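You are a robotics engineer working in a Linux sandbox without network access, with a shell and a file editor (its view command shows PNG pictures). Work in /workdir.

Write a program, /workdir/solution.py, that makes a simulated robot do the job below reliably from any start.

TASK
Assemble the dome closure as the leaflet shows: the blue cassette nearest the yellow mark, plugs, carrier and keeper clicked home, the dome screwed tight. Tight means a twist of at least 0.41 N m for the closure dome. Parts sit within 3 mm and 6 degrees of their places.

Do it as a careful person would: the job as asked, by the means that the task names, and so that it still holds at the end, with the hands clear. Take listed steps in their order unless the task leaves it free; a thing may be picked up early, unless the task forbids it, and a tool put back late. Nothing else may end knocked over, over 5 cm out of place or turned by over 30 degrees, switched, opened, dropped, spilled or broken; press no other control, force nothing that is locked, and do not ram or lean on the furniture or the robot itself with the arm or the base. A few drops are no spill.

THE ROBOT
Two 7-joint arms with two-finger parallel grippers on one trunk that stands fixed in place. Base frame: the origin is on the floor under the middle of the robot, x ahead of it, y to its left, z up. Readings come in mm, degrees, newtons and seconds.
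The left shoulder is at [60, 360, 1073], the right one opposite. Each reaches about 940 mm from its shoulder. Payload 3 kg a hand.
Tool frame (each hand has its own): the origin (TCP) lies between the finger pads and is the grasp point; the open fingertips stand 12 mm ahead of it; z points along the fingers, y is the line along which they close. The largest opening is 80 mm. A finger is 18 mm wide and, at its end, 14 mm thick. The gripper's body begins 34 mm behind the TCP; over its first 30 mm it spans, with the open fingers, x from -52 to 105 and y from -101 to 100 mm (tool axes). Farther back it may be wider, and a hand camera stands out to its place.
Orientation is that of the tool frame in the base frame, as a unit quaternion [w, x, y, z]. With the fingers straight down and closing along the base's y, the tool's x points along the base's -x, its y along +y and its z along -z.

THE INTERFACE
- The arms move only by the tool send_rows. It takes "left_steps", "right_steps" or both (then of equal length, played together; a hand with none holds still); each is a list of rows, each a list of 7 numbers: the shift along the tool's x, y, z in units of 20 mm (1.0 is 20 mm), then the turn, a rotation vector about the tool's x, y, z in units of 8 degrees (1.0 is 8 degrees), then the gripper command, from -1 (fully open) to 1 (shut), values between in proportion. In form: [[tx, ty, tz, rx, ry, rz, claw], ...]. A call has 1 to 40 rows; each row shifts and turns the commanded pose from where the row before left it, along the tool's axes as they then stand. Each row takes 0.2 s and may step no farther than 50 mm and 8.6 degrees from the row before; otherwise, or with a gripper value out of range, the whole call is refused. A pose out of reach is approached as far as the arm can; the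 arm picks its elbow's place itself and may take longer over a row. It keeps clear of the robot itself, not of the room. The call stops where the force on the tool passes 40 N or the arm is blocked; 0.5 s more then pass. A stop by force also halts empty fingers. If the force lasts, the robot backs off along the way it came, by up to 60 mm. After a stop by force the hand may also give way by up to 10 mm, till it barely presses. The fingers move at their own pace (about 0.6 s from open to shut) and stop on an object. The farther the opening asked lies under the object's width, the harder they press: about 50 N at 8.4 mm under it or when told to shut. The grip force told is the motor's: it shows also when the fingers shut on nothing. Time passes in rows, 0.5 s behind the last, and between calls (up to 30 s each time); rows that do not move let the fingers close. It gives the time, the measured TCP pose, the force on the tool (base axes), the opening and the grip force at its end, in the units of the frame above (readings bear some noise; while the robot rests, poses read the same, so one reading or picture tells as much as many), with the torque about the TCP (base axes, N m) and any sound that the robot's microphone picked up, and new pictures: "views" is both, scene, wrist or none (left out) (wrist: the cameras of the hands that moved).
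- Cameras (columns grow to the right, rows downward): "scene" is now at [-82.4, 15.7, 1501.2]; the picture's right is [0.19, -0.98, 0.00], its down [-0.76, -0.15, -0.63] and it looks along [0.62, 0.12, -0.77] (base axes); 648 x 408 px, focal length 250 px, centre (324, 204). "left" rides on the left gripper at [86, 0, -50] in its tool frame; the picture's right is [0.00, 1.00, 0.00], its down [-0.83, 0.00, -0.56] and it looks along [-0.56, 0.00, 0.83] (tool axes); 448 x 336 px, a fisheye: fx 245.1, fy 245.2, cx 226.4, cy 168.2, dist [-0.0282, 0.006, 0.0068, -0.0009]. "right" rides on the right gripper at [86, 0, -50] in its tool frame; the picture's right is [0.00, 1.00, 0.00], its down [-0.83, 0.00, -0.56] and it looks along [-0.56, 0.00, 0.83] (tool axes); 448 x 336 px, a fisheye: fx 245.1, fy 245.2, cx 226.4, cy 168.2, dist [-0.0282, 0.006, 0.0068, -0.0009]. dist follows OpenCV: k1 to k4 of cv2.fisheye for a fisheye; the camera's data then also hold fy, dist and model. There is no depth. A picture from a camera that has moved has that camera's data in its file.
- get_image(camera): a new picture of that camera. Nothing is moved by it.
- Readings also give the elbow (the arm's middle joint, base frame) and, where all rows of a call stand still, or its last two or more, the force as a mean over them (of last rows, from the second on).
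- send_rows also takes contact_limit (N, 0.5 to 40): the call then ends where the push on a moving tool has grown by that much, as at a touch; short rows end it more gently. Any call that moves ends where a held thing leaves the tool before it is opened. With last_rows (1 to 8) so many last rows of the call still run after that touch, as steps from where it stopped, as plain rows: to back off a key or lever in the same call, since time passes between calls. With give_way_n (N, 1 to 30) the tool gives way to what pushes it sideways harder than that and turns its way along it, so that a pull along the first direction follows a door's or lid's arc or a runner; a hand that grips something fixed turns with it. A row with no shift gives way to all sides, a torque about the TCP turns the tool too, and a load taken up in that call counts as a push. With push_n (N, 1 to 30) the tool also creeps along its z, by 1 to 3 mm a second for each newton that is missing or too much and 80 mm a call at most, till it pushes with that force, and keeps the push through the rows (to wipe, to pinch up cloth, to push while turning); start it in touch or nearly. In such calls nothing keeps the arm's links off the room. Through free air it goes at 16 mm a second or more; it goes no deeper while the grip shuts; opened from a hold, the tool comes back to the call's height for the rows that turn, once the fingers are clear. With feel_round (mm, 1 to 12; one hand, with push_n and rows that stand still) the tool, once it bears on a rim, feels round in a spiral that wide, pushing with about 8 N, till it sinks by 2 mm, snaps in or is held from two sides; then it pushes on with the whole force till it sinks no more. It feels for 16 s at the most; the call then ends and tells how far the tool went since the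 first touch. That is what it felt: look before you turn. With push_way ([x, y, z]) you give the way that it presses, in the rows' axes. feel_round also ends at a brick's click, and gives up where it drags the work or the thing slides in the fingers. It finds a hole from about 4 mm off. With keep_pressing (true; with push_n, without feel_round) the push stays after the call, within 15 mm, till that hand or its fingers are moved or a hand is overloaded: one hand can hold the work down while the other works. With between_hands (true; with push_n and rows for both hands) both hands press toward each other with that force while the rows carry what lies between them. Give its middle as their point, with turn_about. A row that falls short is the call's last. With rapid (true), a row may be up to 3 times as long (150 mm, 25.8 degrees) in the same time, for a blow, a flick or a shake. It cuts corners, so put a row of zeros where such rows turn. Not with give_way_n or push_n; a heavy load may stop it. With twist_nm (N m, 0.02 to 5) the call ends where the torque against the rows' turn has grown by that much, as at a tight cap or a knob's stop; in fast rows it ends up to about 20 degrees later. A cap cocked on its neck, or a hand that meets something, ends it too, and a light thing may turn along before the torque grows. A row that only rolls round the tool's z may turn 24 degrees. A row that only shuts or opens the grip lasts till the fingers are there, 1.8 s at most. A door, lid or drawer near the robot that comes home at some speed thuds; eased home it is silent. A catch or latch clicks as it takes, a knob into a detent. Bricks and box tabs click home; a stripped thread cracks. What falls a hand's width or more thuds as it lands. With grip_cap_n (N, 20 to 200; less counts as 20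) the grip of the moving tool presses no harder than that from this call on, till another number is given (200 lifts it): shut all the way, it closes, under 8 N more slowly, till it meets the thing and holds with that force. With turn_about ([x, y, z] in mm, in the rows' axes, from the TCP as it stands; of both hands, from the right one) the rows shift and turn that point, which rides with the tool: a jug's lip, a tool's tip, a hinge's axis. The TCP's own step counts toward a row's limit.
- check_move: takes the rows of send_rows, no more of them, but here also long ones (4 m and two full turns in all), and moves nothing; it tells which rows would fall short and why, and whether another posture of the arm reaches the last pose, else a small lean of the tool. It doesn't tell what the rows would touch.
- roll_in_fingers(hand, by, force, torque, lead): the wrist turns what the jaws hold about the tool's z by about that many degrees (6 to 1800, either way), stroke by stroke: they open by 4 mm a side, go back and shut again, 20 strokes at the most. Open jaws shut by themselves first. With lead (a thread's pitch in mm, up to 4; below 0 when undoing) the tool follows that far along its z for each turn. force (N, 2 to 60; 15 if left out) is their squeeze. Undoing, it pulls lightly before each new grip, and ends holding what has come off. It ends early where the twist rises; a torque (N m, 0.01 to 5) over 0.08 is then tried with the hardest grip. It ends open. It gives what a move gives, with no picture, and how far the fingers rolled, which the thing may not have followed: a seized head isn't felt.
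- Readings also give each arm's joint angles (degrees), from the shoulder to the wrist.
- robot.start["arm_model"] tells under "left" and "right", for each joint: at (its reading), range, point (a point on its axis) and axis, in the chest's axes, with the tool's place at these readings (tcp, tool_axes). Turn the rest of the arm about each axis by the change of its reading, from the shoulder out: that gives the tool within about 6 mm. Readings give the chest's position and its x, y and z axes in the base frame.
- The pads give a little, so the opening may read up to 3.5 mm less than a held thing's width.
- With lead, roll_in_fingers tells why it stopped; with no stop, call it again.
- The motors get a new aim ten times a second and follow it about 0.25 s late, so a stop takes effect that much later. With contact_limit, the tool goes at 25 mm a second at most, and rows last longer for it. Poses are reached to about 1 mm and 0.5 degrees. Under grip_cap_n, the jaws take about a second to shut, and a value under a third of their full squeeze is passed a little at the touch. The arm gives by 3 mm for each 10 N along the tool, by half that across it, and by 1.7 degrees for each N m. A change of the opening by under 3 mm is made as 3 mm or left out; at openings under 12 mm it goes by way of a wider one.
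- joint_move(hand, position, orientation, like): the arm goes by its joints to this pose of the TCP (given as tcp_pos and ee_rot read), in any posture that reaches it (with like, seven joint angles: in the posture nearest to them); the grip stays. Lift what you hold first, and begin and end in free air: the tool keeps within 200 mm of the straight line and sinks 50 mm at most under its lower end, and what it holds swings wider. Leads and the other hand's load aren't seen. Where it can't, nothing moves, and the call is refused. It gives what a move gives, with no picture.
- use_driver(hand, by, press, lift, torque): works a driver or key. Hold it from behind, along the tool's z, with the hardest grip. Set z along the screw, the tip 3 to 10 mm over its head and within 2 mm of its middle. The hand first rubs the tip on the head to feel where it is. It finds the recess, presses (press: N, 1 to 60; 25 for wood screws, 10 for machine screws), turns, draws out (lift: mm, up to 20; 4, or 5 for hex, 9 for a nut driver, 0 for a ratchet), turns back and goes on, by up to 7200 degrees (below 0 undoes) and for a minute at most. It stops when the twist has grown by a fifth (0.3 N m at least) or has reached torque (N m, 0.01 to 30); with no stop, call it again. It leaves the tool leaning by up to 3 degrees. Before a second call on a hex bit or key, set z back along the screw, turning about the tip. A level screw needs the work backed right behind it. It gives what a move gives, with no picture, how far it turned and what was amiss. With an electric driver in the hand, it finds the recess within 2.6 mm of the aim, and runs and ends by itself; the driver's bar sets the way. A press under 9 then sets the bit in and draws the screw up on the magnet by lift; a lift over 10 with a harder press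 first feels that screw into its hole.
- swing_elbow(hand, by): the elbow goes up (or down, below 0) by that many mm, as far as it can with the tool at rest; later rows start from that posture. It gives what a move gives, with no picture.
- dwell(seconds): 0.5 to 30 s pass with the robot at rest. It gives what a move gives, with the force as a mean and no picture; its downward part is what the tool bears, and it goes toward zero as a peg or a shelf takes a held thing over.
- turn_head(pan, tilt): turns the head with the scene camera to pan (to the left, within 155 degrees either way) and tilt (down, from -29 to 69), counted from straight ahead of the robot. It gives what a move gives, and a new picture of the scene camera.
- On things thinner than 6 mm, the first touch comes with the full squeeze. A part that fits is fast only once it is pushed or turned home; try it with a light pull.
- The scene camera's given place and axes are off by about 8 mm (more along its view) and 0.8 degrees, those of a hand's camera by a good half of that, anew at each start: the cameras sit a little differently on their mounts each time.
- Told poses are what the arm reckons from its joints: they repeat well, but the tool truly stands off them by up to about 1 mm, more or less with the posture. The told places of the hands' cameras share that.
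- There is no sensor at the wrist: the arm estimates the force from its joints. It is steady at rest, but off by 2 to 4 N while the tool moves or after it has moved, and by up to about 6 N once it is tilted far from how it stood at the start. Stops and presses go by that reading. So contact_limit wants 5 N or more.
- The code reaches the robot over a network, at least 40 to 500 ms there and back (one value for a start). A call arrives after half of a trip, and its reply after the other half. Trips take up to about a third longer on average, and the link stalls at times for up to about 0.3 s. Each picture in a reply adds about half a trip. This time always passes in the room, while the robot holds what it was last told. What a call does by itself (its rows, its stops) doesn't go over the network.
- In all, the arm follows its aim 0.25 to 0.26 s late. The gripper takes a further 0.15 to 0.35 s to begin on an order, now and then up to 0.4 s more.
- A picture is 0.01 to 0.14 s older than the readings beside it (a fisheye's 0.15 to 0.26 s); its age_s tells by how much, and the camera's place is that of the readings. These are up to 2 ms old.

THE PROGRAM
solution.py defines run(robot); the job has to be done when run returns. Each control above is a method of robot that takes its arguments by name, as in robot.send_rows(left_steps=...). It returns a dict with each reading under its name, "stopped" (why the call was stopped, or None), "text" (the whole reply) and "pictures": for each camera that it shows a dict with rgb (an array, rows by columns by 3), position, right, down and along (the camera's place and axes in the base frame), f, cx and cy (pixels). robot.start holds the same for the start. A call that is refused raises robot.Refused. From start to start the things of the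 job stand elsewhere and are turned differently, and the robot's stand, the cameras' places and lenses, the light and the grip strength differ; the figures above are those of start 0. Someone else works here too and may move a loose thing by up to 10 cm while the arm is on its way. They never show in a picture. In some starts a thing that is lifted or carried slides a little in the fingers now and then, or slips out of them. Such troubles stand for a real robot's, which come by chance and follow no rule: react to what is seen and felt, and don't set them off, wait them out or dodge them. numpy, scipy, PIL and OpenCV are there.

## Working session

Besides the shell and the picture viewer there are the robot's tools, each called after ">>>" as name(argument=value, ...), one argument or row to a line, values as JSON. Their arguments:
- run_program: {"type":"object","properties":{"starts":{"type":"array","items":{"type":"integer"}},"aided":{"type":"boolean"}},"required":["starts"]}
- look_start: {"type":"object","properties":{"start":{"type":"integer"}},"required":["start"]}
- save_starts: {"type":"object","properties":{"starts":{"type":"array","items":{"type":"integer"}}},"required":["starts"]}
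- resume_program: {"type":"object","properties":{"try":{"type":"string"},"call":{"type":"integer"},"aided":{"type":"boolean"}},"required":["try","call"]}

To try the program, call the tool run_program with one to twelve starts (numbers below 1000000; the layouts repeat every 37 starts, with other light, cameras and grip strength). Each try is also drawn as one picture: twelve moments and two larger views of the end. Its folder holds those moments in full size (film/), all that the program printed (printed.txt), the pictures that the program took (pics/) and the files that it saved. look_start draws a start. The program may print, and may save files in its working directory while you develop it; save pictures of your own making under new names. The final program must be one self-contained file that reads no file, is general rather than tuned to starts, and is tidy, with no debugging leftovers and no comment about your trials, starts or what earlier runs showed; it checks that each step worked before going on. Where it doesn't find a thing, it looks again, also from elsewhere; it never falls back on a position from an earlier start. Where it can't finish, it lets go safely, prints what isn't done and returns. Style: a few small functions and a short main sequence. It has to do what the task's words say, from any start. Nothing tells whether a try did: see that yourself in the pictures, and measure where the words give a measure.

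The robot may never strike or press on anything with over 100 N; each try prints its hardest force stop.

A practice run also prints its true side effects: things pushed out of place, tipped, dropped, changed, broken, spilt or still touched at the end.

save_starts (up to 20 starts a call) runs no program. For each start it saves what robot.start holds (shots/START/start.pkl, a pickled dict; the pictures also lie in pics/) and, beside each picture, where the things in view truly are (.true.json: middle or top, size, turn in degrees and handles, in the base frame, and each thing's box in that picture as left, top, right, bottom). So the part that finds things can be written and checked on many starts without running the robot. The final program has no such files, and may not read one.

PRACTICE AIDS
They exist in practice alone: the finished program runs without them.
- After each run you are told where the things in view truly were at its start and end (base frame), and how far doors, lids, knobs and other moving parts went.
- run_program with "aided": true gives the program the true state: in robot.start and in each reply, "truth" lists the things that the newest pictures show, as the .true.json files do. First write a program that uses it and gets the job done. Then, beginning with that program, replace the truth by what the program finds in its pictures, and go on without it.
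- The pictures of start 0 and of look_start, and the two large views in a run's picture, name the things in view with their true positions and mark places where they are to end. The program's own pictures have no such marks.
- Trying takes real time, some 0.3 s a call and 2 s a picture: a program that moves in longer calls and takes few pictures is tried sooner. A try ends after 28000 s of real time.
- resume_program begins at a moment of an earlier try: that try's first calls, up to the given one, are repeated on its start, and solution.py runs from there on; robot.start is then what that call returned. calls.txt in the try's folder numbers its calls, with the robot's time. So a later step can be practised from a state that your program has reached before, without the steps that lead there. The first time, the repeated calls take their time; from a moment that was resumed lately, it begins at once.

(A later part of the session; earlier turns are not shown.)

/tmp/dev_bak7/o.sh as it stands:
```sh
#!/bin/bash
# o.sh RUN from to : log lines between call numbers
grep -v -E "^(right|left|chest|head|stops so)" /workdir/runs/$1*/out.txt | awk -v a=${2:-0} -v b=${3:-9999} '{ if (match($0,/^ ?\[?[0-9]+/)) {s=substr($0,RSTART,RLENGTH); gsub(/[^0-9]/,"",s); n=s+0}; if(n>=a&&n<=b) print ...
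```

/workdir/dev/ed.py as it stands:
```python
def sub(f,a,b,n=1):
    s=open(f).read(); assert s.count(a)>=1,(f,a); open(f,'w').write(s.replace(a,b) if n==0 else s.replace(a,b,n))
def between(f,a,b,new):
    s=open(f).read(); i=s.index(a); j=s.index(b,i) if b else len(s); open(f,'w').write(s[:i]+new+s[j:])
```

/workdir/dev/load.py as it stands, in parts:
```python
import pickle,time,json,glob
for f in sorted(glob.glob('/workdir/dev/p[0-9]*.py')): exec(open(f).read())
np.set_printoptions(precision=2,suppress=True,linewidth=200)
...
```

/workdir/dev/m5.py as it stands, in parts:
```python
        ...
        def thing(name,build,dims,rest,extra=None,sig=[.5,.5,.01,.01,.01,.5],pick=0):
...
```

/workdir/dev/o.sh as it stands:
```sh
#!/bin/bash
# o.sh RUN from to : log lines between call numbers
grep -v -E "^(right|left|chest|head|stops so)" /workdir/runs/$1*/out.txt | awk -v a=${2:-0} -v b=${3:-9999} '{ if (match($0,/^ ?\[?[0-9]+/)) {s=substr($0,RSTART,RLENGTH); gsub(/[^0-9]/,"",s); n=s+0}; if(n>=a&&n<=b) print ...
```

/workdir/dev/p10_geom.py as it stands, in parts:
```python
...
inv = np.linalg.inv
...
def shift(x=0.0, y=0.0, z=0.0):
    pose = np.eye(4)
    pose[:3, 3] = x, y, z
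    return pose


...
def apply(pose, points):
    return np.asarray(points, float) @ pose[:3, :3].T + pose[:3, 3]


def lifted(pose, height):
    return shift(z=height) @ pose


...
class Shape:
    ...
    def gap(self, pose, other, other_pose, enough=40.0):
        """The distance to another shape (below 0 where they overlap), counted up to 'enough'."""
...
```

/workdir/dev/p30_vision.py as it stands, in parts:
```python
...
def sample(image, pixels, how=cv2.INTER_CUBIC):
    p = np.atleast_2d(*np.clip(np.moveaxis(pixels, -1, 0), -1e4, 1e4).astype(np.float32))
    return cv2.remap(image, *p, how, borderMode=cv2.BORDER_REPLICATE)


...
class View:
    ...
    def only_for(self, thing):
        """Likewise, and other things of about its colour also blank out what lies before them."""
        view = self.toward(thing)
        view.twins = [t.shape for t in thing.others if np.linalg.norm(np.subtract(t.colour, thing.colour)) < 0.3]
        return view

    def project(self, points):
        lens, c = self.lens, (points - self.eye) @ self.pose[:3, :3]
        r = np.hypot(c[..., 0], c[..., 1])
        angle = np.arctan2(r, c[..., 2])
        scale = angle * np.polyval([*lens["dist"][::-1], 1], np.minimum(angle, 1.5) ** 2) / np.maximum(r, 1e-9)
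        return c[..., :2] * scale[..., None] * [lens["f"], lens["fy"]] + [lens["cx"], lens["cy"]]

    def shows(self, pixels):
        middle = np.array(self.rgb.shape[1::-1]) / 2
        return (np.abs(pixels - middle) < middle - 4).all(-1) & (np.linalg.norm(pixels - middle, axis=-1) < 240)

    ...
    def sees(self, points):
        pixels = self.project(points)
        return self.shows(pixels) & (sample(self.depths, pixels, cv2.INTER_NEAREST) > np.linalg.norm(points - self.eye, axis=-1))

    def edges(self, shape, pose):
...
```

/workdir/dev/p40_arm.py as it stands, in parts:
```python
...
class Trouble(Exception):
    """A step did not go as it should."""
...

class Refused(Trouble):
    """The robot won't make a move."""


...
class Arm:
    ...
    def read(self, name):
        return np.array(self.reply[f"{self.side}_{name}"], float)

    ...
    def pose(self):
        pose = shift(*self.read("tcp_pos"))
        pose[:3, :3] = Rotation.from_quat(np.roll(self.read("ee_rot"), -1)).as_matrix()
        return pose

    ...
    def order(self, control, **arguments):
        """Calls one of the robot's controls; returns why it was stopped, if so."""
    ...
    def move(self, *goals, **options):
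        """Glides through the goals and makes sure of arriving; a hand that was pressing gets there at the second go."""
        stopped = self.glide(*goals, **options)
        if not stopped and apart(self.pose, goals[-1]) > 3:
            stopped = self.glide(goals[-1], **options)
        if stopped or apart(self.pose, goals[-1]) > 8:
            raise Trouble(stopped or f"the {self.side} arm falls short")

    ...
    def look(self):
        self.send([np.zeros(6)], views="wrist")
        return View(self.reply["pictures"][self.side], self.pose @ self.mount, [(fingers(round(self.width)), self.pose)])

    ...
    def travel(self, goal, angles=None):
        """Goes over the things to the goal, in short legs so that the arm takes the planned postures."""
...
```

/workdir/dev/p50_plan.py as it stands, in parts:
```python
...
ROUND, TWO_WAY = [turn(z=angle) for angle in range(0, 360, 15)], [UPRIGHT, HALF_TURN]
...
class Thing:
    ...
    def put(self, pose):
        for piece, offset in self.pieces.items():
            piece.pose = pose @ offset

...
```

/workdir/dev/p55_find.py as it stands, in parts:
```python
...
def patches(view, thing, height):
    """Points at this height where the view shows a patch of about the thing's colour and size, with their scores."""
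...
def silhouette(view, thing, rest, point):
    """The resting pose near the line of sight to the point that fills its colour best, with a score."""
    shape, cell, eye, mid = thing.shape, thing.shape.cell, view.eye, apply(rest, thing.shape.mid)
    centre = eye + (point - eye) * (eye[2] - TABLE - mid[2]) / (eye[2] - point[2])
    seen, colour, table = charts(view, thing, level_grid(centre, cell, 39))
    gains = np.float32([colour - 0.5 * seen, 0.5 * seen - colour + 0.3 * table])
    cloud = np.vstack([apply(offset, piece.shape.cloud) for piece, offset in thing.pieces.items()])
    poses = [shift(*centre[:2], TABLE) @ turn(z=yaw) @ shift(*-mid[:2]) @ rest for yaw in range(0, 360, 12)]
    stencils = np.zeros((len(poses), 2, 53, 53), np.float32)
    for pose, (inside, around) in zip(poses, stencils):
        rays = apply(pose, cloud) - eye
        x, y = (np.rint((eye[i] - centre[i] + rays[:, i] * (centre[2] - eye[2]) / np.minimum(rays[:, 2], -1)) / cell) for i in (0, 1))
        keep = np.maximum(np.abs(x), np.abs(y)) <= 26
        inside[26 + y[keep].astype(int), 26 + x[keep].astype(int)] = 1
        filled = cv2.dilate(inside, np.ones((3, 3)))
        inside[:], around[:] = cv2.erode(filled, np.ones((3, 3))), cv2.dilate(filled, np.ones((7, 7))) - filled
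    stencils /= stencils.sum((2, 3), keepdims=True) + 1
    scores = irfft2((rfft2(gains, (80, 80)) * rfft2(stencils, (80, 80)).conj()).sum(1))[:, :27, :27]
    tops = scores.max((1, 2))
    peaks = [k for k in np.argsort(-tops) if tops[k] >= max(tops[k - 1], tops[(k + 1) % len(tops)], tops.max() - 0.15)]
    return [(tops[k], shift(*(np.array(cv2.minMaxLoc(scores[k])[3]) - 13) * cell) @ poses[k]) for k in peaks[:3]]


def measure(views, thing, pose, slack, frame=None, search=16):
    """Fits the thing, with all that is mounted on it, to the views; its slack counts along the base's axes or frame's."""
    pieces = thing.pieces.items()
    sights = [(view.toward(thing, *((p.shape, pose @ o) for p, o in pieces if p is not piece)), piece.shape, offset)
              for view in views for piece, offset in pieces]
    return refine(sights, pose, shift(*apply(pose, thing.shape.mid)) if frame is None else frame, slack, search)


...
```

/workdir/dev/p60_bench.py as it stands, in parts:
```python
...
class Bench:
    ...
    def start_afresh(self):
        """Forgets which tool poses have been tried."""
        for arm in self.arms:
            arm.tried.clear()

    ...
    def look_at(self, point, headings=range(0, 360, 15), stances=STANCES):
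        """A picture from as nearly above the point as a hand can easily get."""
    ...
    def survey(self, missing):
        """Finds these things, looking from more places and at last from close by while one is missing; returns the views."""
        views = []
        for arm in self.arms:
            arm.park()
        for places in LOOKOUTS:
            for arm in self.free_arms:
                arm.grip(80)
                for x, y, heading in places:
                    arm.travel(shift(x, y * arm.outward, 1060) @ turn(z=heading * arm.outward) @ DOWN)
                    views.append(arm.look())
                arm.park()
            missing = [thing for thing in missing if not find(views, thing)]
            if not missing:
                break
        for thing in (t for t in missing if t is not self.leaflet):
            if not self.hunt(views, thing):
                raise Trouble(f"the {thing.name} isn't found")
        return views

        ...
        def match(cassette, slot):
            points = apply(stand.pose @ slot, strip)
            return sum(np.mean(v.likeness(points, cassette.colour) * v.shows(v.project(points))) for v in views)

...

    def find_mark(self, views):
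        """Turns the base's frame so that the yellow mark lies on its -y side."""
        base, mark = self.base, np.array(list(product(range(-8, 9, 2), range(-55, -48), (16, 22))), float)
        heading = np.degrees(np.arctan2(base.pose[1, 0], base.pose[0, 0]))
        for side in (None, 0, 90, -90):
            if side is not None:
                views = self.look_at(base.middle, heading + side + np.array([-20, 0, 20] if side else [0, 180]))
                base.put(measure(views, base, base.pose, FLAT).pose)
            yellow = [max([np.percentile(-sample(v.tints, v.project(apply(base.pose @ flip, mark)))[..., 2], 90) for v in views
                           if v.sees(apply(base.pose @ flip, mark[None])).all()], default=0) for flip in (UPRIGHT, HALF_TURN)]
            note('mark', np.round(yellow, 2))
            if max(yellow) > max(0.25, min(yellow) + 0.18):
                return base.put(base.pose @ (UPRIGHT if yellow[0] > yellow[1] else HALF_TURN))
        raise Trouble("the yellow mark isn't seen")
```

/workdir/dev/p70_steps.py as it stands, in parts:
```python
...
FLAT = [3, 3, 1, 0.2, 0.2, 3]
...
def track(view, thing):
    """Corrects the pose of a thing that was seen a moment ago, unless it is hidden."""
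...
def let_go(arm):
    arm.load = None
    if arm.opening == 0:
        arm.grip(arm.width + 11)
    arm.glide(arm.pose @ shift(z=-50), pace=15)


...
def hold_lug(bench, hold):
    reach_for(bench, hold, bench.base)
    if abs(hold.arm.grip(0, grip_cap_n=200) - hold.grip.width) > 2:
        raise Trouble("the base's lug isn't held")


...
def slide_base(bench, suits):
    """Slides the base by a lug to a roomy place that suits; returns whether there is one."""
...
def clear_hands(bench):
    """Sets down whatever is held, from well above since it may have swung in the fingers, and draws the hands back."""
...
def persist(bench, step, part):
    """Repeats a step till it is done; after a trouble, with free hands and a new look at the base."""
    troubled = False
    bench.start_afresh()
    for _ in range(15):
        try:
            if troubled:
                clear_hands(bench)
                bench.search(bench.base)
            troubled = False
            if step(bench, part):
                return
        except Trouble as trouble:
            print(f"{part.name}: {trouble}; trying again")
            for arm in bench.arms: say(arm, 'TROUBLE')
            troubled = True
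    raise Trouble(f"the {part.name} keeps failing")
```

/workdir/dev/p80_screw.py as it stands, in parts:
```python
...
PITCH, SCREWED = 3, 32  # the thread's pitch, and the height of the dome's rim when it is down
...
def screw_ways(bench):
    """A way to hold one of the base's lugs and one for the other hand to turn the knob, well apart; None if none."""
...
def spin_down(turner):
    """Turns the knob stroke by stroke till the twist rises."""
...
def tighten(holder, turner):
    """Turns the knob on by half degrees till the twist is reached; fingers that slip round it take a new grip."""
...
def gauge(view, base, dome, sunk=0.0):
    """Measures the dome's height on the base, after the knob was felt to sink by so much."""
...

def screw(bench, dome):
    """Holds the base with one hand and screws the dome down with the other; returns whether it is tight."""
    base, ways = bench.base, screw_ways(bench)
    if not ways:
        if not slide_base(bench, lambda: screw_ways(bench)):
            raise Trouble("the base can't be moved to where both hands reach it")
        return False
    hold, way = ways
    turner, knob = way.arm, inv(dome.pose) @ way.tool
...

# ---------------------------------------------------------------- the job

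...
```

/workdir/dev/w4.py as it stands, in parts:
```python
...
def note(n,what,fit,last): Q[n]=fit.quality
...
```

>>> run_program(
  starts=[167,170,176,183],
  aided=true,
)

```text
start 167: the program ran to its end; ended at 1392 s after 798 calls; force stops 0; side effects: none; picture: runs/047_start167/film.png
truly, at the start (base frame, mm): closure base middle [543.0, -271.0, 766.0], turned -74.0 degrees; blue splice cassette middle [586.0, -86.0, 788.0], turned -91.0 degrees; orange splice cassette middle [628.0, -87.0, 788.0], turned -91.0 degrees; green splice cassette middle [544.0, -85.0, 788.0], turned -91.0 degrees; sealing ring middle [417.0, -488.0, 744.0], turned 91.0 degrees; port plug middle [286.0, -288.0, 748.0], turned 51.0 degrees; port plug middle [598.0, -413.0, 748.0], turned 95.0 degrees; cassette carrier middle [360.0, -150.0, 755.0], turned -86.0 degrees; cassette keeper middle [304.0, -366.0, 747.0], turned -101.0 degrees; closure dome middle [582.0, -531.0, 787.0], turned 75.0 degrees; slotted stand middle [586.0, -86.0, 753.0], turned -91.0 degrees; leaflet middle [819.0, -348.0, 873.0], turned -81.0 degrees
truly, at the end (base frame, mm): closure base middle [542.0, -271.0, 766.0], turned -74.0 degrees; blue splice cassette middle [533.0, -274.0, 834.0], turned -74.0 degrees; orange splice cassette middle [542.0, -271.0, 834.0], turned -74.0 degrees; green splice cassette middle [550.0, -269.0, 834.0], turned -74.0 degrees; sealing ring middle [541.0, -272.0, 768.0], turned 84.0 degrees; cassette carrier middle [542.0, -271.0, 818.0], turned 106.0 degrees; closure dome middle [542.0, -271.0, 844.0], turned -87.0 degrees
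ring: the ring has slipped out of the fingers; trying again
second plug: the second plug isn't where it was; trying again
keeper: turned over on purpose; trying again
The closure is assembled and its dome is tight.

start 170: the program ran to its end; ended at 1234 s after 697 calls; force stops 0; side effects: none; picture: runs/047_start170/film.png
truly, at the start (base frame, mm): closure base middle [549.0, 68.0, 766.0], turned 5.0 degrees; blue splice cassette middle [535.0, 217.0, 788.0], turned -62.0 degrees; orange splice cassette middle [572.0, 236.0, 788.0], turned -62.0 degrees; green splice cassette middle [498.0, 197.0, 788.0], turned -62.0 degrees; sealing ring middle [400.0, -188.0, 744.0], turned 71.0 degrees; port plug middle [370.0, 22.0, 748.0], turned -79.0 degrees; port plug middle [613.0, -228.0, 748.0], turned 108.0 degrees; cassette carrier middle [407.0, 189.0, 755.0], turned 96.0 degrees; cassette keeper middle [309.0, 58.0, 747.0], turned 49.0 degrees; closure dome middle [590.0, -96.0, 787.0], turned -13.0 degrees; slotted stand middle [535.0, 217.0, 753.0], turned -62.0 degrees; leaflet middle [812.0, 71.0, 873.0], turned -105.0 degrees
truly, at the end (base frame, mm): closure base middle [548.0, 68.0, 766.0], turned 4.0 degrees; sealing ring middle [548.0, 67.0, 768.0], turned -83.0 degrees; closure dome middle [548.0, 68.0, 844.0], turned -66.0 degrees
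ring: the ring has slipped out of the fingers; trying again
carrier: the carrier isn't where it was; trying again
keeper: turned over on purpose; trying again
The closure is assembled and its dome is tight.

start 176: the program ran to its end; ended at 1166 s after 590 calls; force stops 0; side effects: none; picture: runs/047_start176/film.png
truly, at the start (base frame, mm): closure base middle [596.0, 96.0, 766.0], turned 134.0 degrees; blue splice cassette middle [461.0, 227.0, 788.0], turned -35.0 degrees; orange splice cassette middle [485.0, 262.0, 788.0], turned -35.0 degrees; green splice cassette middle [437.0, 193.0, 788.0], turned -35.0 degrees; sealing ring middle [608.0, -111.0, 744.0], turned 51.0 degrees; port plug middle [332.0, 81.0, 748.0], turned 111.0 degrees; port plug middle [697.0, -58.0, 748.0], turned -107.0 degrees; cassette carrier middle [515.0, -25.0, 755.0], turned -145.0 degrees; cassette keeper middle [454.0, 74.0, 747.0], turned -178.0 degrees; closure dome middle [788.0, 12.0, 787.0], turned 132.0 degrees; leaflet middle [723.0, 371.0, 873.0], turned -41.0 degrees; slotted stand middle [461.0, 227.0, 753.0], turned -35.0 degrees
truly, at the end (base frame, mm): closure base middle [599.0, 98.0, 766.0], turned 135.0 degrees; sealing ring middle [599.0, 99.0, 768.0], turned 94.0 degrees; closure dome middle [599.0, 98.0, 844.0], turned 64.0 degrees
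keeper: turned over on purpose; trying again
The closure is assembled and its dome is tight.

start 183: the program ran to its end; ended at 1136 s after 613 calls; force stops 0; side effects: none; picture: runs/047_start183/film.png
truly, at the start (base frame, mm): closure base middle [523.0, 64.0, 766.0], turned 47.0 degrees; blue splice cassette middle [618.0, 247.0, 788.0], turned -40.0 degrees; orange splice cassette middle [645.0, 279.0, 788.0], turned -40.0 degrees; green splice cassette middle [590.0, 214.0, 788.0], turned -40.0 degrees; sealing ring middle [809.0, -147.0, 744.0], turned 41.0 degrees; port plug middle [737.0, 151.0, 748.0], turned 47.0 degrees; port plug middle [672.0, 131.0, 748.0], turned -160.0 degrees; cassette carrier middle [634.0, 2.0, 755.0], turned -138.0 degrees; cassette keeper middle [347.0, 163.0, 747.0], turned 20.0 degrees; closure dome middle [839.0, 39.0, 787.0], turned -50.0 degrees; slotted stand middle [618.0, 247.0, 753.0], turned -40.0 degrees; leaflet middle [871.0, 291.0, 873.0], turned -47.0 degrees
truly, at the end (base frame, mm): closure base middle [527.0, 44.0, 766.0], turned 90.0 degrees; sealing ring middle [527.0, 44.0, 768.0], turned 32.0 degrees; closure dome middle [527.0, 44.0, 844.0], turned 140.0 degrees
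keeper: turned over on purpose; trying again
The closure is assembled and its dome is tight.
```

```bash
cd /workdir/dev; for s in 167 170 176 183; do echo == $s; ./o.sh 047_start$s | grep -E "keeper|FLIP|snap|click" | grep -v -E "loose|tracked|held" | cut -c1-135 | tail -14; done; python z9.py 047
```

```text
== 167
 62 keeper found q0.78 n186 [304.1 -366.2 740. -0. -0. 81.2] E[0. -0. -0.]
[256] push22 [572.3 -270.4 806.6] F[-3. 1. 20.] w14.6 heard: snap
[378] push22 [518.8 -286.2 806.7] F[-7. 0. 20.] w14.4 heard: snap
[449] push22 [540.6 -272.5 843.2] F[-2. 3. 18.] w57.9 heard: snap
 574 keeper found q0.74 n186 [0.4 -1.2 -0. 0. -0. -2. ] E[0. -1. -0.]
 574 NOFLIP
keeper: turned over on purpose; trying again
 647 keeper found q0.56 n559 [-0.5 1.2 0. 0. -0. 0.2] E[0. -0. -0.]
 647 keeper fallen c0.35 48/49 q0.55 n559 [304. -366. 740. 0. -0. 79.3] E[0. 0. -0.]
 647 PLAN keeper right [5] 1.1 direct
[681] push22 [542.5 -271. 882.9] F[-4. 1. 20.] w55.4 heard: snap
== 170
 62 keeper found q0.57 n372 [308.4 58. 740. -0. 0. 48.5] E[-1. 0. -0.]
[211] push22 [553.3 92.1 807. ] F[-9. -3. 21.] w14.2 heard: snap
[243] push12 [558.8 36. 807.3] F[-4. -4. 11.] w14.2 heard: snap
[382] push22 [549.1 66.8 841.5] F[-4. 1. 19.] w58.0 heard: snap
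 511 keeper found q0.53 n186 [0.5 0.6 -0. 0. 0. 0.1] E[-0. 1. -0.]
 511 NOFLIP
keeper: turned over on purpose; trying again
 556 keeper found q0.57 n558 [0.4 0.1 -0.1 0. -0. -0.1] E[0. 1. -0.]
 556 keeper fallen c0.50 7/49 q0.63 n558 [309.2 58.7 739.2 0. -0. 48.7] E[0. 1. -1.]
 556 PLAN keeper right [1] 0.7 direct
[590] push22 [550.1 69.3 885. ] F[-6. -5. 21.] w30.2 heard: snap
== 176
 61 keeper found q0.55 n372 [454. 72.7 739.9 -0. -0. -0.4] E[0. -1. -0.]
[171] push30 [578.9 68.8 805.6] F[-8. -11. 29.] w14.6 heard: snap
[217] push30 [620.9 126. 806.4] F[-6. -1. 28.] w14.3 heard: snap
[296] push22 [599.4 99. 843.4] F[-2. 1. 18.] w58.1 heard: snap
 408 keeper found q0.65 n161 [-0.5 0.4 0.1 0. 0. 2.2] E[-0. -1. -0.]
 408 NOFLIP
keeper: turned over on purpose; trying again
 452 keeper found q0.67 n520 [-0. 0.8 0.1 0. -0. 0.2] E[-0. -0. -0.]
 452 keeper fallen c0.54 48/49 q0.68 n520 [453.6 73.9 740.2 0. 0. 2. ] E[-0. -0. 0.]
 452 PLAN keeper left [1] 0.7 direct
[478] push22 [599.9 97.1 881. ] F[-3. -1. 20.] w30.5 heard: snap
== 183
 61 keeper found q0.69 n372 [346.6 162.3 740.1 0. -0. 20.8] E[-0. -1. -0.]
[156] push12 [507. 76.5 806.4] F[-1. -3. 9.] w14.5 heard: snap
[233] push22 [549.9 37.4 806.9] F[-5. -4. 20.] w14.5 heard: snap
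[305] push22 [525.4 61.4 843.4] F[-2. 3. 18.] w58.1 heard: snap
 411 keeper found q0.72 n186 [0.2 0.2 -0. 0. 0. -1.3] E[-0. -0. -0.]
 411 NOFLIP
keeper: turned over on purpose; trying again
 462 keeper found q0.73 n559 [-0.2 0.9 -0.1 -0. -0. 0.6] E[-1. 0. -0.]
 462 keeper fallen c0.62 26/49 q0.72 n559 [346.5 163.5 740. -0. -0. 20.2] E[-1. 0. -0.]
 462 PLAN keeper right [0] 0.7 direct
[488] push12 [524.4 64.5 878.3] F[0. -0. 11.] w30.4 heard: snap
047_start167 r total 1087 z 853.0->844.0 rolled 1091 hand 2.8 holder 0.7 w 46.7->46.7 g 35.0 steps 8
047_start170 l total 1086 z 853.0->844.0 rolled 1084 hand 1.5 holder 0.6 w 46.9->46.9 g 39.1 steps 6
047_start176 l total 1085 z 853.0->844.0 rolled 1074 hand 1.4 holder 0.6 w 47.0->47.0 g 39.9 steps 6
047_start183 r total 1085 z 853.0->844.0 rolled 1083 hand 1.1 holder -359.3 w 47.2->47.2 g 32.0 steps 4
```

```bash
cd /workdir; grep -c "isn't found" runs/0[34]*/printed.txt | grep -v ":0"; for f in $(grep -l "isn't found" runs/0[34]*/printed.txt); do echo $f; tail -3 $f | cut -c1-140; done; cd dev; grep -n -E "\b(note|say|tell|show)\(" p[0-9]*.py | cut -c1-170; python -c "import pyflakes" 
```

```text
runs/038_start81/printed.txt:10
runs/039_start113/printed.txt:4
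runs/046_start130/printed.txt:14
runs/038_start81/printed.txt
green cassette: the green cassette isn't where it was; trying again
Stopped: the green cassette keeps failing. Not done: the green cassette isn't set in, the orange cassette isn'

runs/039_start113/printed.txt
dome: the dome isn't found; trying again
Stopped: dome FAILED [('closure dome', [580.0, -60.0, 803.0], 130)]. Not done: the dome isn't set in, the dome

runs/046_start130/printed.txt
keeper: the base isn't found; trying again
Stopped the keeper keeps failing

p40_arm.py:165:        say(self, f'push{force}')
p40_arm.py:200:            note('CURVED', self.side, show(self.pose), show(goal))
p40_arm.py:215:            note('REFUSED', self.side, show(self.pose), show(goal))
p55_find.py:111:        note(thing.name, 'found', fit._replace(pose=like), last)
p57_fallen.py:67:    note(thing.name, f'fallen c{covers[best]:.2f} {best}/{len(fits)}', fits[best], None)
p60_bench.py:134:            note('mark', np.round(yellow, 2))
p70_steps.py:13:    note(thing.name, 'tracked', fit, thing.pose)
p70_steps.py:26:    note(part.name, 'held', firm, part.pose, arm.pose)
p70_steps.py:27:    note(part.name, '  loose', loose, part.pose, arm.pose)
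p70_steps.py:45:    note(part.name, 'seated', fit, seat); note('   colour', round(coloured(view, part, fit.pose), 2))
p70_steps.py:130:            note('SLIDE', hold.arm.side, show(base.pose), show(goal))
p70_steps.py:147:        note('ROOM', thing.name)
p70_steps.py:172:    note('DRAG', part.name, pull, bool(way))
p70_steps.py:179:        say(arm, 'dragged')
p70_steps.py:215:        say(arm, f'shove')
p70_steps.py:231:        say(arm, f'in {probe}'); note('   off', show(inv(seat) @ part.pose))
p70_steps.py:289:    note('PLAN', part.name, move.pick.arm.side, [i for i, g in enumerate(part.kind.grips) if g is move.pick.grip], round(move.cost, 1), 'direct' if move.
p70_steps.py:336:            for arm in bench.arms: say(arm, 'TROUBLE')
p80_screw.py:35:    note('twist', np.round(torques, 2))
p80_screw.py:43:        say(turner, 'rolled')
p80_screw.py:68:    note('dome', 'down', fit, expected)Traceback (most recent call last):
  File "<string>", line 1, in <module>
    import pyflakes
ModuleNotFoundError: No module named 'pyflakes'
```

```bash
cd /workdir/dev; export OMP_NUM_THREADS=1 OPENBLAS_NUM_THREADS=1; python - <<'E'
from ed import *
sub('p40_arm.py','''class Refused(Trouble):''','''class Lost(Trouble):
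    """A thing isn't seen anywhere."""


class Refused(Trouble):''')
sub('p60_bench.py','''raise Trouble(f"the {thing.name} isn't found")''','''raise Lost(f"the {thing.name} isn't found")''')
sub('p70_steps.py','''    troubled = False
    bench.start_afresh()
''','''    troubled, losses = False, 0
    bench.start_afresh()
''')
sub('p70_steps.py','''        except Trouble as trouble:
            print(f"{part.name}: {trouble}; trying again")
''','''        except Trouble as trouble:
            losses += isinstance(trouble, Lost)
            if losses == 2:
                raise
            print(f"{part.name}: {trouble}; trying again")
''')
E
cat > final.py <<'E'
# writes the self-contained /workdir/solution.py without the dev calls, and checks it
import ast,glob,re,builtins
src=''.join(open(f).read() for f in sorted(glob.glob('/workdir/dev/p[0-9]*.py')))
out=''.join(l for l in src.splitlines(True) if not re.match(r"\s*(for arm in bench\.arms: )?(note|say|tell)\(",l))
out=re.sub(r'\n{4,}','\n\n\n',out).rstrip()+'\n'
tree=ast.parse(out); names=[n for n in ast.walk(tree) if isinstance(n,ast.Name)]
loads={n.id for n in names if isinstance(n.ctx,ast.Load)}; attrs={n.attr for n in ast.walk(tree) if isinstance(n,ast.Attribute) and isinstance(n.ctx,ast.Load)}
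defs={n.id for n in names if not isinstance(n.ctx,ast.Load)}|{n.name for n in ast.walk(tree) if isinstance(n,(ast.FunctionDef,ast.ClassDef))}
defs|={a.asname or a.name for n in ast.walk(tree) if isinstance(n,(ast.Import,ast.ImportFrom)) for a in n.names}
args={n.arg for n in ast.walk(tree) if isinstance(n,ast.arg)}|{n.name for n in ast.walk(tree) if isinstance(n,ast.ExceptHandler) and n.name}
print('undefined',loads-defs-args-set(dir(builtins))); print('unused',defs-loads-attrs)
for f in (n for n in ast.walk(tree) if isinstance(n,ast.FunctionDef)):
    ns=[n for n in ast.walk(f) if isinstance(n,ast.Name)]; used={n.id for n in ns if isinstance(n.ctx,ast.Load)}
    un=({n.id for n in ns if isinstance(n.ctx,ast.Store)}|{a.arg for a in f.args.args})-used-{'_','self'}
    if un: print('unused in',f.name,un)
    if f.end_lineno-f.lineno>24: print('long',f.name,f.end_lineno-f.lineno+1)
print(len(out.splitlines()),'lines, longest',max(map(len,out.splitlines())), sum(len(l)>125 for l in out.splitlines()),'over 125')
open('/workdir/solution.py','w').write(out)
E
python final.py; grep -n -E "truth|open\(|pickle|start [0-9]|trial|debug" ../solution.py; awk 'length>125{print FILENAME":"NR": "length}' p[0-9]*.py
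```

```text
undefined set()
unused {'_', 'run'}
long refine 27
unused in silhouette {'shape'}
unused in sheet_guesses {'thing'}
long screw 31
unused in outline {'eye'}
1629 lines, longest 134 10 over 125
p30_vision.py:322: 126
p30_vision.py:329: 129
p55_find.py:905: 134
p57_fallen.py:985: 128
p60_bench.py:1074: 132
p60_bench.py:1180: 127
p60_bench.py:1181: 126
p70_steps.py:1302: 127
p70_steps.py:1346: 126
p70_steps.py:1474: 187
p80_screw.py:1626: 128
```

```bash
cd /workdir/dev; awk 'length>125{print FILENAME":"FNR": "$0}' p[0-9]*.py | grep -v "note("; grep -n "shape, cell, eye" p55_find.py
```

```text
p30_vision.py:80:                 np.minimum.at(own, tuple(pixels[keep].astype(int).T[::-1]), np.float32(far[keep]) * (shape not in self.twins))
p30_vision.py:87:         return self.shows(pixels) & (sample(self.depths, pixels, cv2.INTER_NEAREST) > np.linalg.norm(points - self.eye, axis=-1))
p55_find.py:40:         x, y = (np.rint((eye[i] - centre[i] + rays[:, i] * (centre[2] - eye[2]) / np.minimum(rays[:, 2], -1)) / cell) for i in (0, 1))
p57_fallen.py:7:     found, kept = [patch for view in views for height in (20, 55) for patch in patches(view.only_for(thing), thing, height)], []
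p60_bench.py:26:         self.plugs = [Thing(things, f"{name} plug", "plug", RED, shift(0, y, 44.3)) for name, y in (("first", 29), ("second", -29))]
p60_bench.py:132:             yellow = [max([np.percentile(-sample(v.tints, v.project(apply(base.pose @ flip, mark)))[..., 2], 90) for v in views
p60_bench.py:133:                            if v.sees(apply(base.pose @ flip, mark[None])).all()], default=0) for flip in (UPRIGHT, HALF_TURN)]
p70_steps.py:117:                all(base.shape.gap(pose, t.shape, t.pose) >= base.shape.gap(base.pose, t.shape, t.pose, 3) for t in base.others)
p70_steps.py:161:         return sum(min(part.shape.gap(shift(*pull / k) @ part.pose, t.shape, t.pose) for t in part.others) for k in (1, 2, 4))
p80_screw.py:100:         turner.order(turner.robot.roll_in_fingers, hand=turner.side, by=-90 - max(sunk, 0) / PITCH * 360, force=40, lead=-PITCH)
31:    shape, cell, eye, mid = thing.shape, thing.shape.cell, view.eye, apply(rest, thing.shape.mid)
```

```bash
cd /workdir/dev; export OMP_NUM_THREADS=1 OPENBLAS_NUM_THREADS=1; rm -rf ../bak11; mkdir ../bak11; cp p[0-9]*.py ../bak11; python - <<'E'
from ed import *
sub('p30_vision.py','''                np.minimum.at(own, tuple(pixels[keep].astype(int).T[::-1]), np.float32(far[keep]) * (shape not in self.twins))
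''','''                column, row = pixels[keep].astype(int).T
                np.minimum.at(own, (row, column), np.float32(far[keep]) * (shape not in self.twins))
''')
sub('p30_vision.py','''        pixels = self.project(points)
        return self.shows(pixels) & (sample(self.depths, pixels, cv2.INTER_NEAREST) > np.linalg.norm(points - self.eye, axis=-1))
''','''        pixels, far = self.project(points), np.linalg.norm(points - self.eye, axis=-1)
        return self.shows(pixels) & (sample(self.depths, pixels, cv2.INTER_NEAREST) > far)
''')
sub('p55_find.py','shape, cell, eye, mid = thing.shape, thing.shape.cell,','cell, eye, mid = thing.shape.cell,')
sub('p55_find.py','''        x, y = (np.rint((eye[i] - centre[i] + rays[:, i] * (centre[2] - eye[2]) / np.minimum(rays[:, 2], -1)) / cell) for i in (0, 1))
''','''        x, y, _ = np.rint((eye - centre + rays * (centre[2] - eye[2]) / np.minimum(rays[:, 2:], -1)) / cell).T
''')
sub('p55_find.py','"""The resting pose near the line of sight to the point that fills its colour best, with a score."""','"""The resting poses near the line of sight to the point that fill its colour best, with their scores."""')
sub('p57_fallen.py','''    found, kept = [patch for view in views for height in (20, 55) for patch in patches(view.only_for(thing), thing, height)], []
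''','''    found = [patch for view in views for height in (20, 55) for patch in patches(view.only_for(thing), thing, height)]
    kept = []
''')
sub('p60_bench.py','''shift(0, y, 44.3)) for name, y in (("first", 29), ("second", -29))]
''','''shift(0, y, 44.3))
                      for name, y in (("first", 29), ("second", -29))]
''')
between('p60_bench.py','    def find_mark(',None,'''    def find_mark(self, views):
        """Turns the base's frame so that the yellow mark lies on its -y side."""
        base, mark = self.base, np.array([list(product(range(-8, 9, 2), range(-55, -48), (16, 22)))], float)
        heading = np.degrees(np.arctan2(base.pose[1, 0], base.pose[0, 0]))

        def yellowness(points):
            shown = (-sample(view.tints, view.project(points))[..., 2] for view in views if view.sees(points).all())
            return max((np.percentile(values, 90) for values in shown), default=0)

        for side in (None, 0, 90, -90):
            if side is not None:
                views = self.look_at(base.middle, heading + side + np.array([-20, 0, 20] if side else [0, 180]))
                base.put(measure(views, base, base.pose, FLAT).pose)
            yellow = [yellowness(apply(base.pose @ flip, mark)) for flip in TWO_WAY]
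            note('mark', np.round(yellow, 2))
            if max(yellow) > max(0.25, min(yellow) + 0.18):
                return base.put(base.pose @ TWO_WAY[np.argmax(yellow)])
        raise Trouble("the yellow mark isn't seen")
''')
sub('p70_steps.py','''               all(base.shape.gap(pose, t.shape, t.pose) >= base.shape.gap(base.pose, t.shape, t.pose, 3) for t in base.others)
''','''               all(base.shape.gap(pose, t.shape, t.pose) >= base.shape.gap(base.pose, t.shape, t.pose, 3)
                   for t in base.others)
''')
sub('p70_steps.py','''        return sum(min(part.shape.gap(shift(*pull / k) @ part.pose, t.shape, t.pose) for t in part.others) for k in (1, 2, 4))
''','''        poses = (shift(*pull * share) @ part.pose for share in (0.25, 0.5, 1))
        return sum(min(part.shape.gap(pose, t.shape, t.pose) for t in part.others) for pose in poses)
''')
between('p80_screw.py','def screw(bench','# ---------------------------------------------------------------- the job','''def unscrew(turner, sunk):
    """From just over the knob, turns the dome back till it stands loose on the base again."""
    turner.move(turner.pose @ shift(z=50), pace=5, contact_limit=10)
    angle = 90 + max(sunk, 0) / PITCH * 360
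    turner.order(turner.robot.roll_in_fingers, hand=turner.side, by=-angle, force=40, lead=-PITCH)
    turner.grip(62)


def reach_for_knob(bench, way):
    """Brings the open fingers round the dome's knob; returns the grip's pose."""
    turner, dome = way.arm, bench.dome
    knob = inv(dome.pose) @ way.tool
    turner.travel(lifted(way.tool, 150), way.angles)
    turner.move(lifted(way.tool, 50))
    turner.grip(way.grip.opening)
    view = turner.look()
    gauge(view, bench.base, dome)
    track(view, bench.base)
    turner.move(dome.pose @ knob, pace=5, contact_limit=10)
    return dome.pose @ knob


def screw(bench, dome):
    """Holds the base with one hand and screws the dome down with the other; returns whether it is tight."""
    ways = screw_ways(bench)
    if not ways:
        if not slide_base(bench, lambda: screw_ways(bench)):
            raise Trouble("the base can't be moved to where both hands reach it")
        return False
    holder, turner = (way.arm for way in ways)
    hold_lug(bench, ways[0])
    grip = reach_for_knob(bench, ways[1])
    spin_down(turner)
    sunk = (grip - turner.pose)[2, 3]
    tighten(holder, turner)
    let_go(turner)
    if gauge(turner.look(), bench.base, dome, sunk) > SCREWED + 3.5:
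        unscrew(turner, sunk)
        raise Trouble("the dome has stuck before it was down")
    turner.move(lifted(turner.pose, 100))
    clear_hands(bench)
    return True


''')
E
python final.py; diff ../bak11/p80_screw.py p80_screw.py | head -5; cat w4.py | head -30 | cut -c1-200
```

```text
undefined set()
unused {'run', '_'}
long refine 27
unused in sheet_guesses {'thing'}
unused in outline {'eye'}
1649 lines, longest 125 0 over 125
74a75,96
> def unscrew(turner, sunk):
>     """From just over the knob, turns the dome back till it stands loose on the base again."""
>     turner.move(turner.pose @ shift(z=50), pace=5, contact_limit=10)
>     angle = 90 + max(sunk, 0) / PITCH * 360
# first-round survey over all logged surveys: misses and errors
exec(open('/workdir/dev/rp.py').read())
S=pickle.load(open('/workdir/dev/surveys.pkl','rb')); keys=list(S)
sel=eval(sys.argv[1]); Q={}
def note(n,what,fit,last): Q[n]=fit.quality
for k in [keys[i] if isinstance(i,int) else i for i in sel]:
    d=S[k]; r=R(); r.start=d['start']; b=Bench(r); t0=time.time()
    u={(t['name'],tuple(np.round(t['centre'],-1))):t for t in d['truth']}; TR=[truth_pose(t) for t in u.values()]
    views=[View(l,p,[(fingers(round(w)),tp)]) for l,p,w,tp in d['views']]; out=[]
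    for th in b.things:
        if th in b.cassettes: continue
        if not find(views,th): out.append(th.name+':MISS'); continue
        c=[p for n,p in TR if n and n in th.name]
        if not c: continue
        p=min(c,key=lambda p:np.linalg.norm(apply(p,th.shape.mid)-th.middle)); e=np.linalg.norm(apply(p,th.shape.mid)-th.middle)
        if th.kind.likes is ROUND: a=np.degrees(np.arccos(np.clip(p[:3,2]@th.pose[:3,2],-1,1)))
        else: a=min(np.linalg.norm(turn_between(p@l,th.pose)) for l in th.kind.likes)
        if e>(12 if th is b.leaflet else 3) or a>12 or Q[th.name]<0.48: out.append(f'{th.name}:{e:.0f}mm,{a:.0f}deg,q{Q[th.name]:.2f}')
    print(k,f'{time.time()-t0:.0f}s',*out,flush=True)
```

```bash
cd /workdir/dev; export OMP_NUM_THREADS=1 OPENBLAS_NUM_THREADS=1; (python w4.py "range(0,4)" & python w4.py "range(20,24)"; wait); python final.py | tail -1; cp ../solution.py ../final_v1.py
```

```text
030_start37 42s
034_start43 48s carrier:3mm,1deg,q0.53 second plug:1mm,157deg,q0.63
030_start38 41s
034_start52 43s dome:4mm,2deg,q0.51
030_start41 39s
034_start53 41s
030_start42 47s
034_start55 44s
1649 lines, longest 125 0 over 125
```

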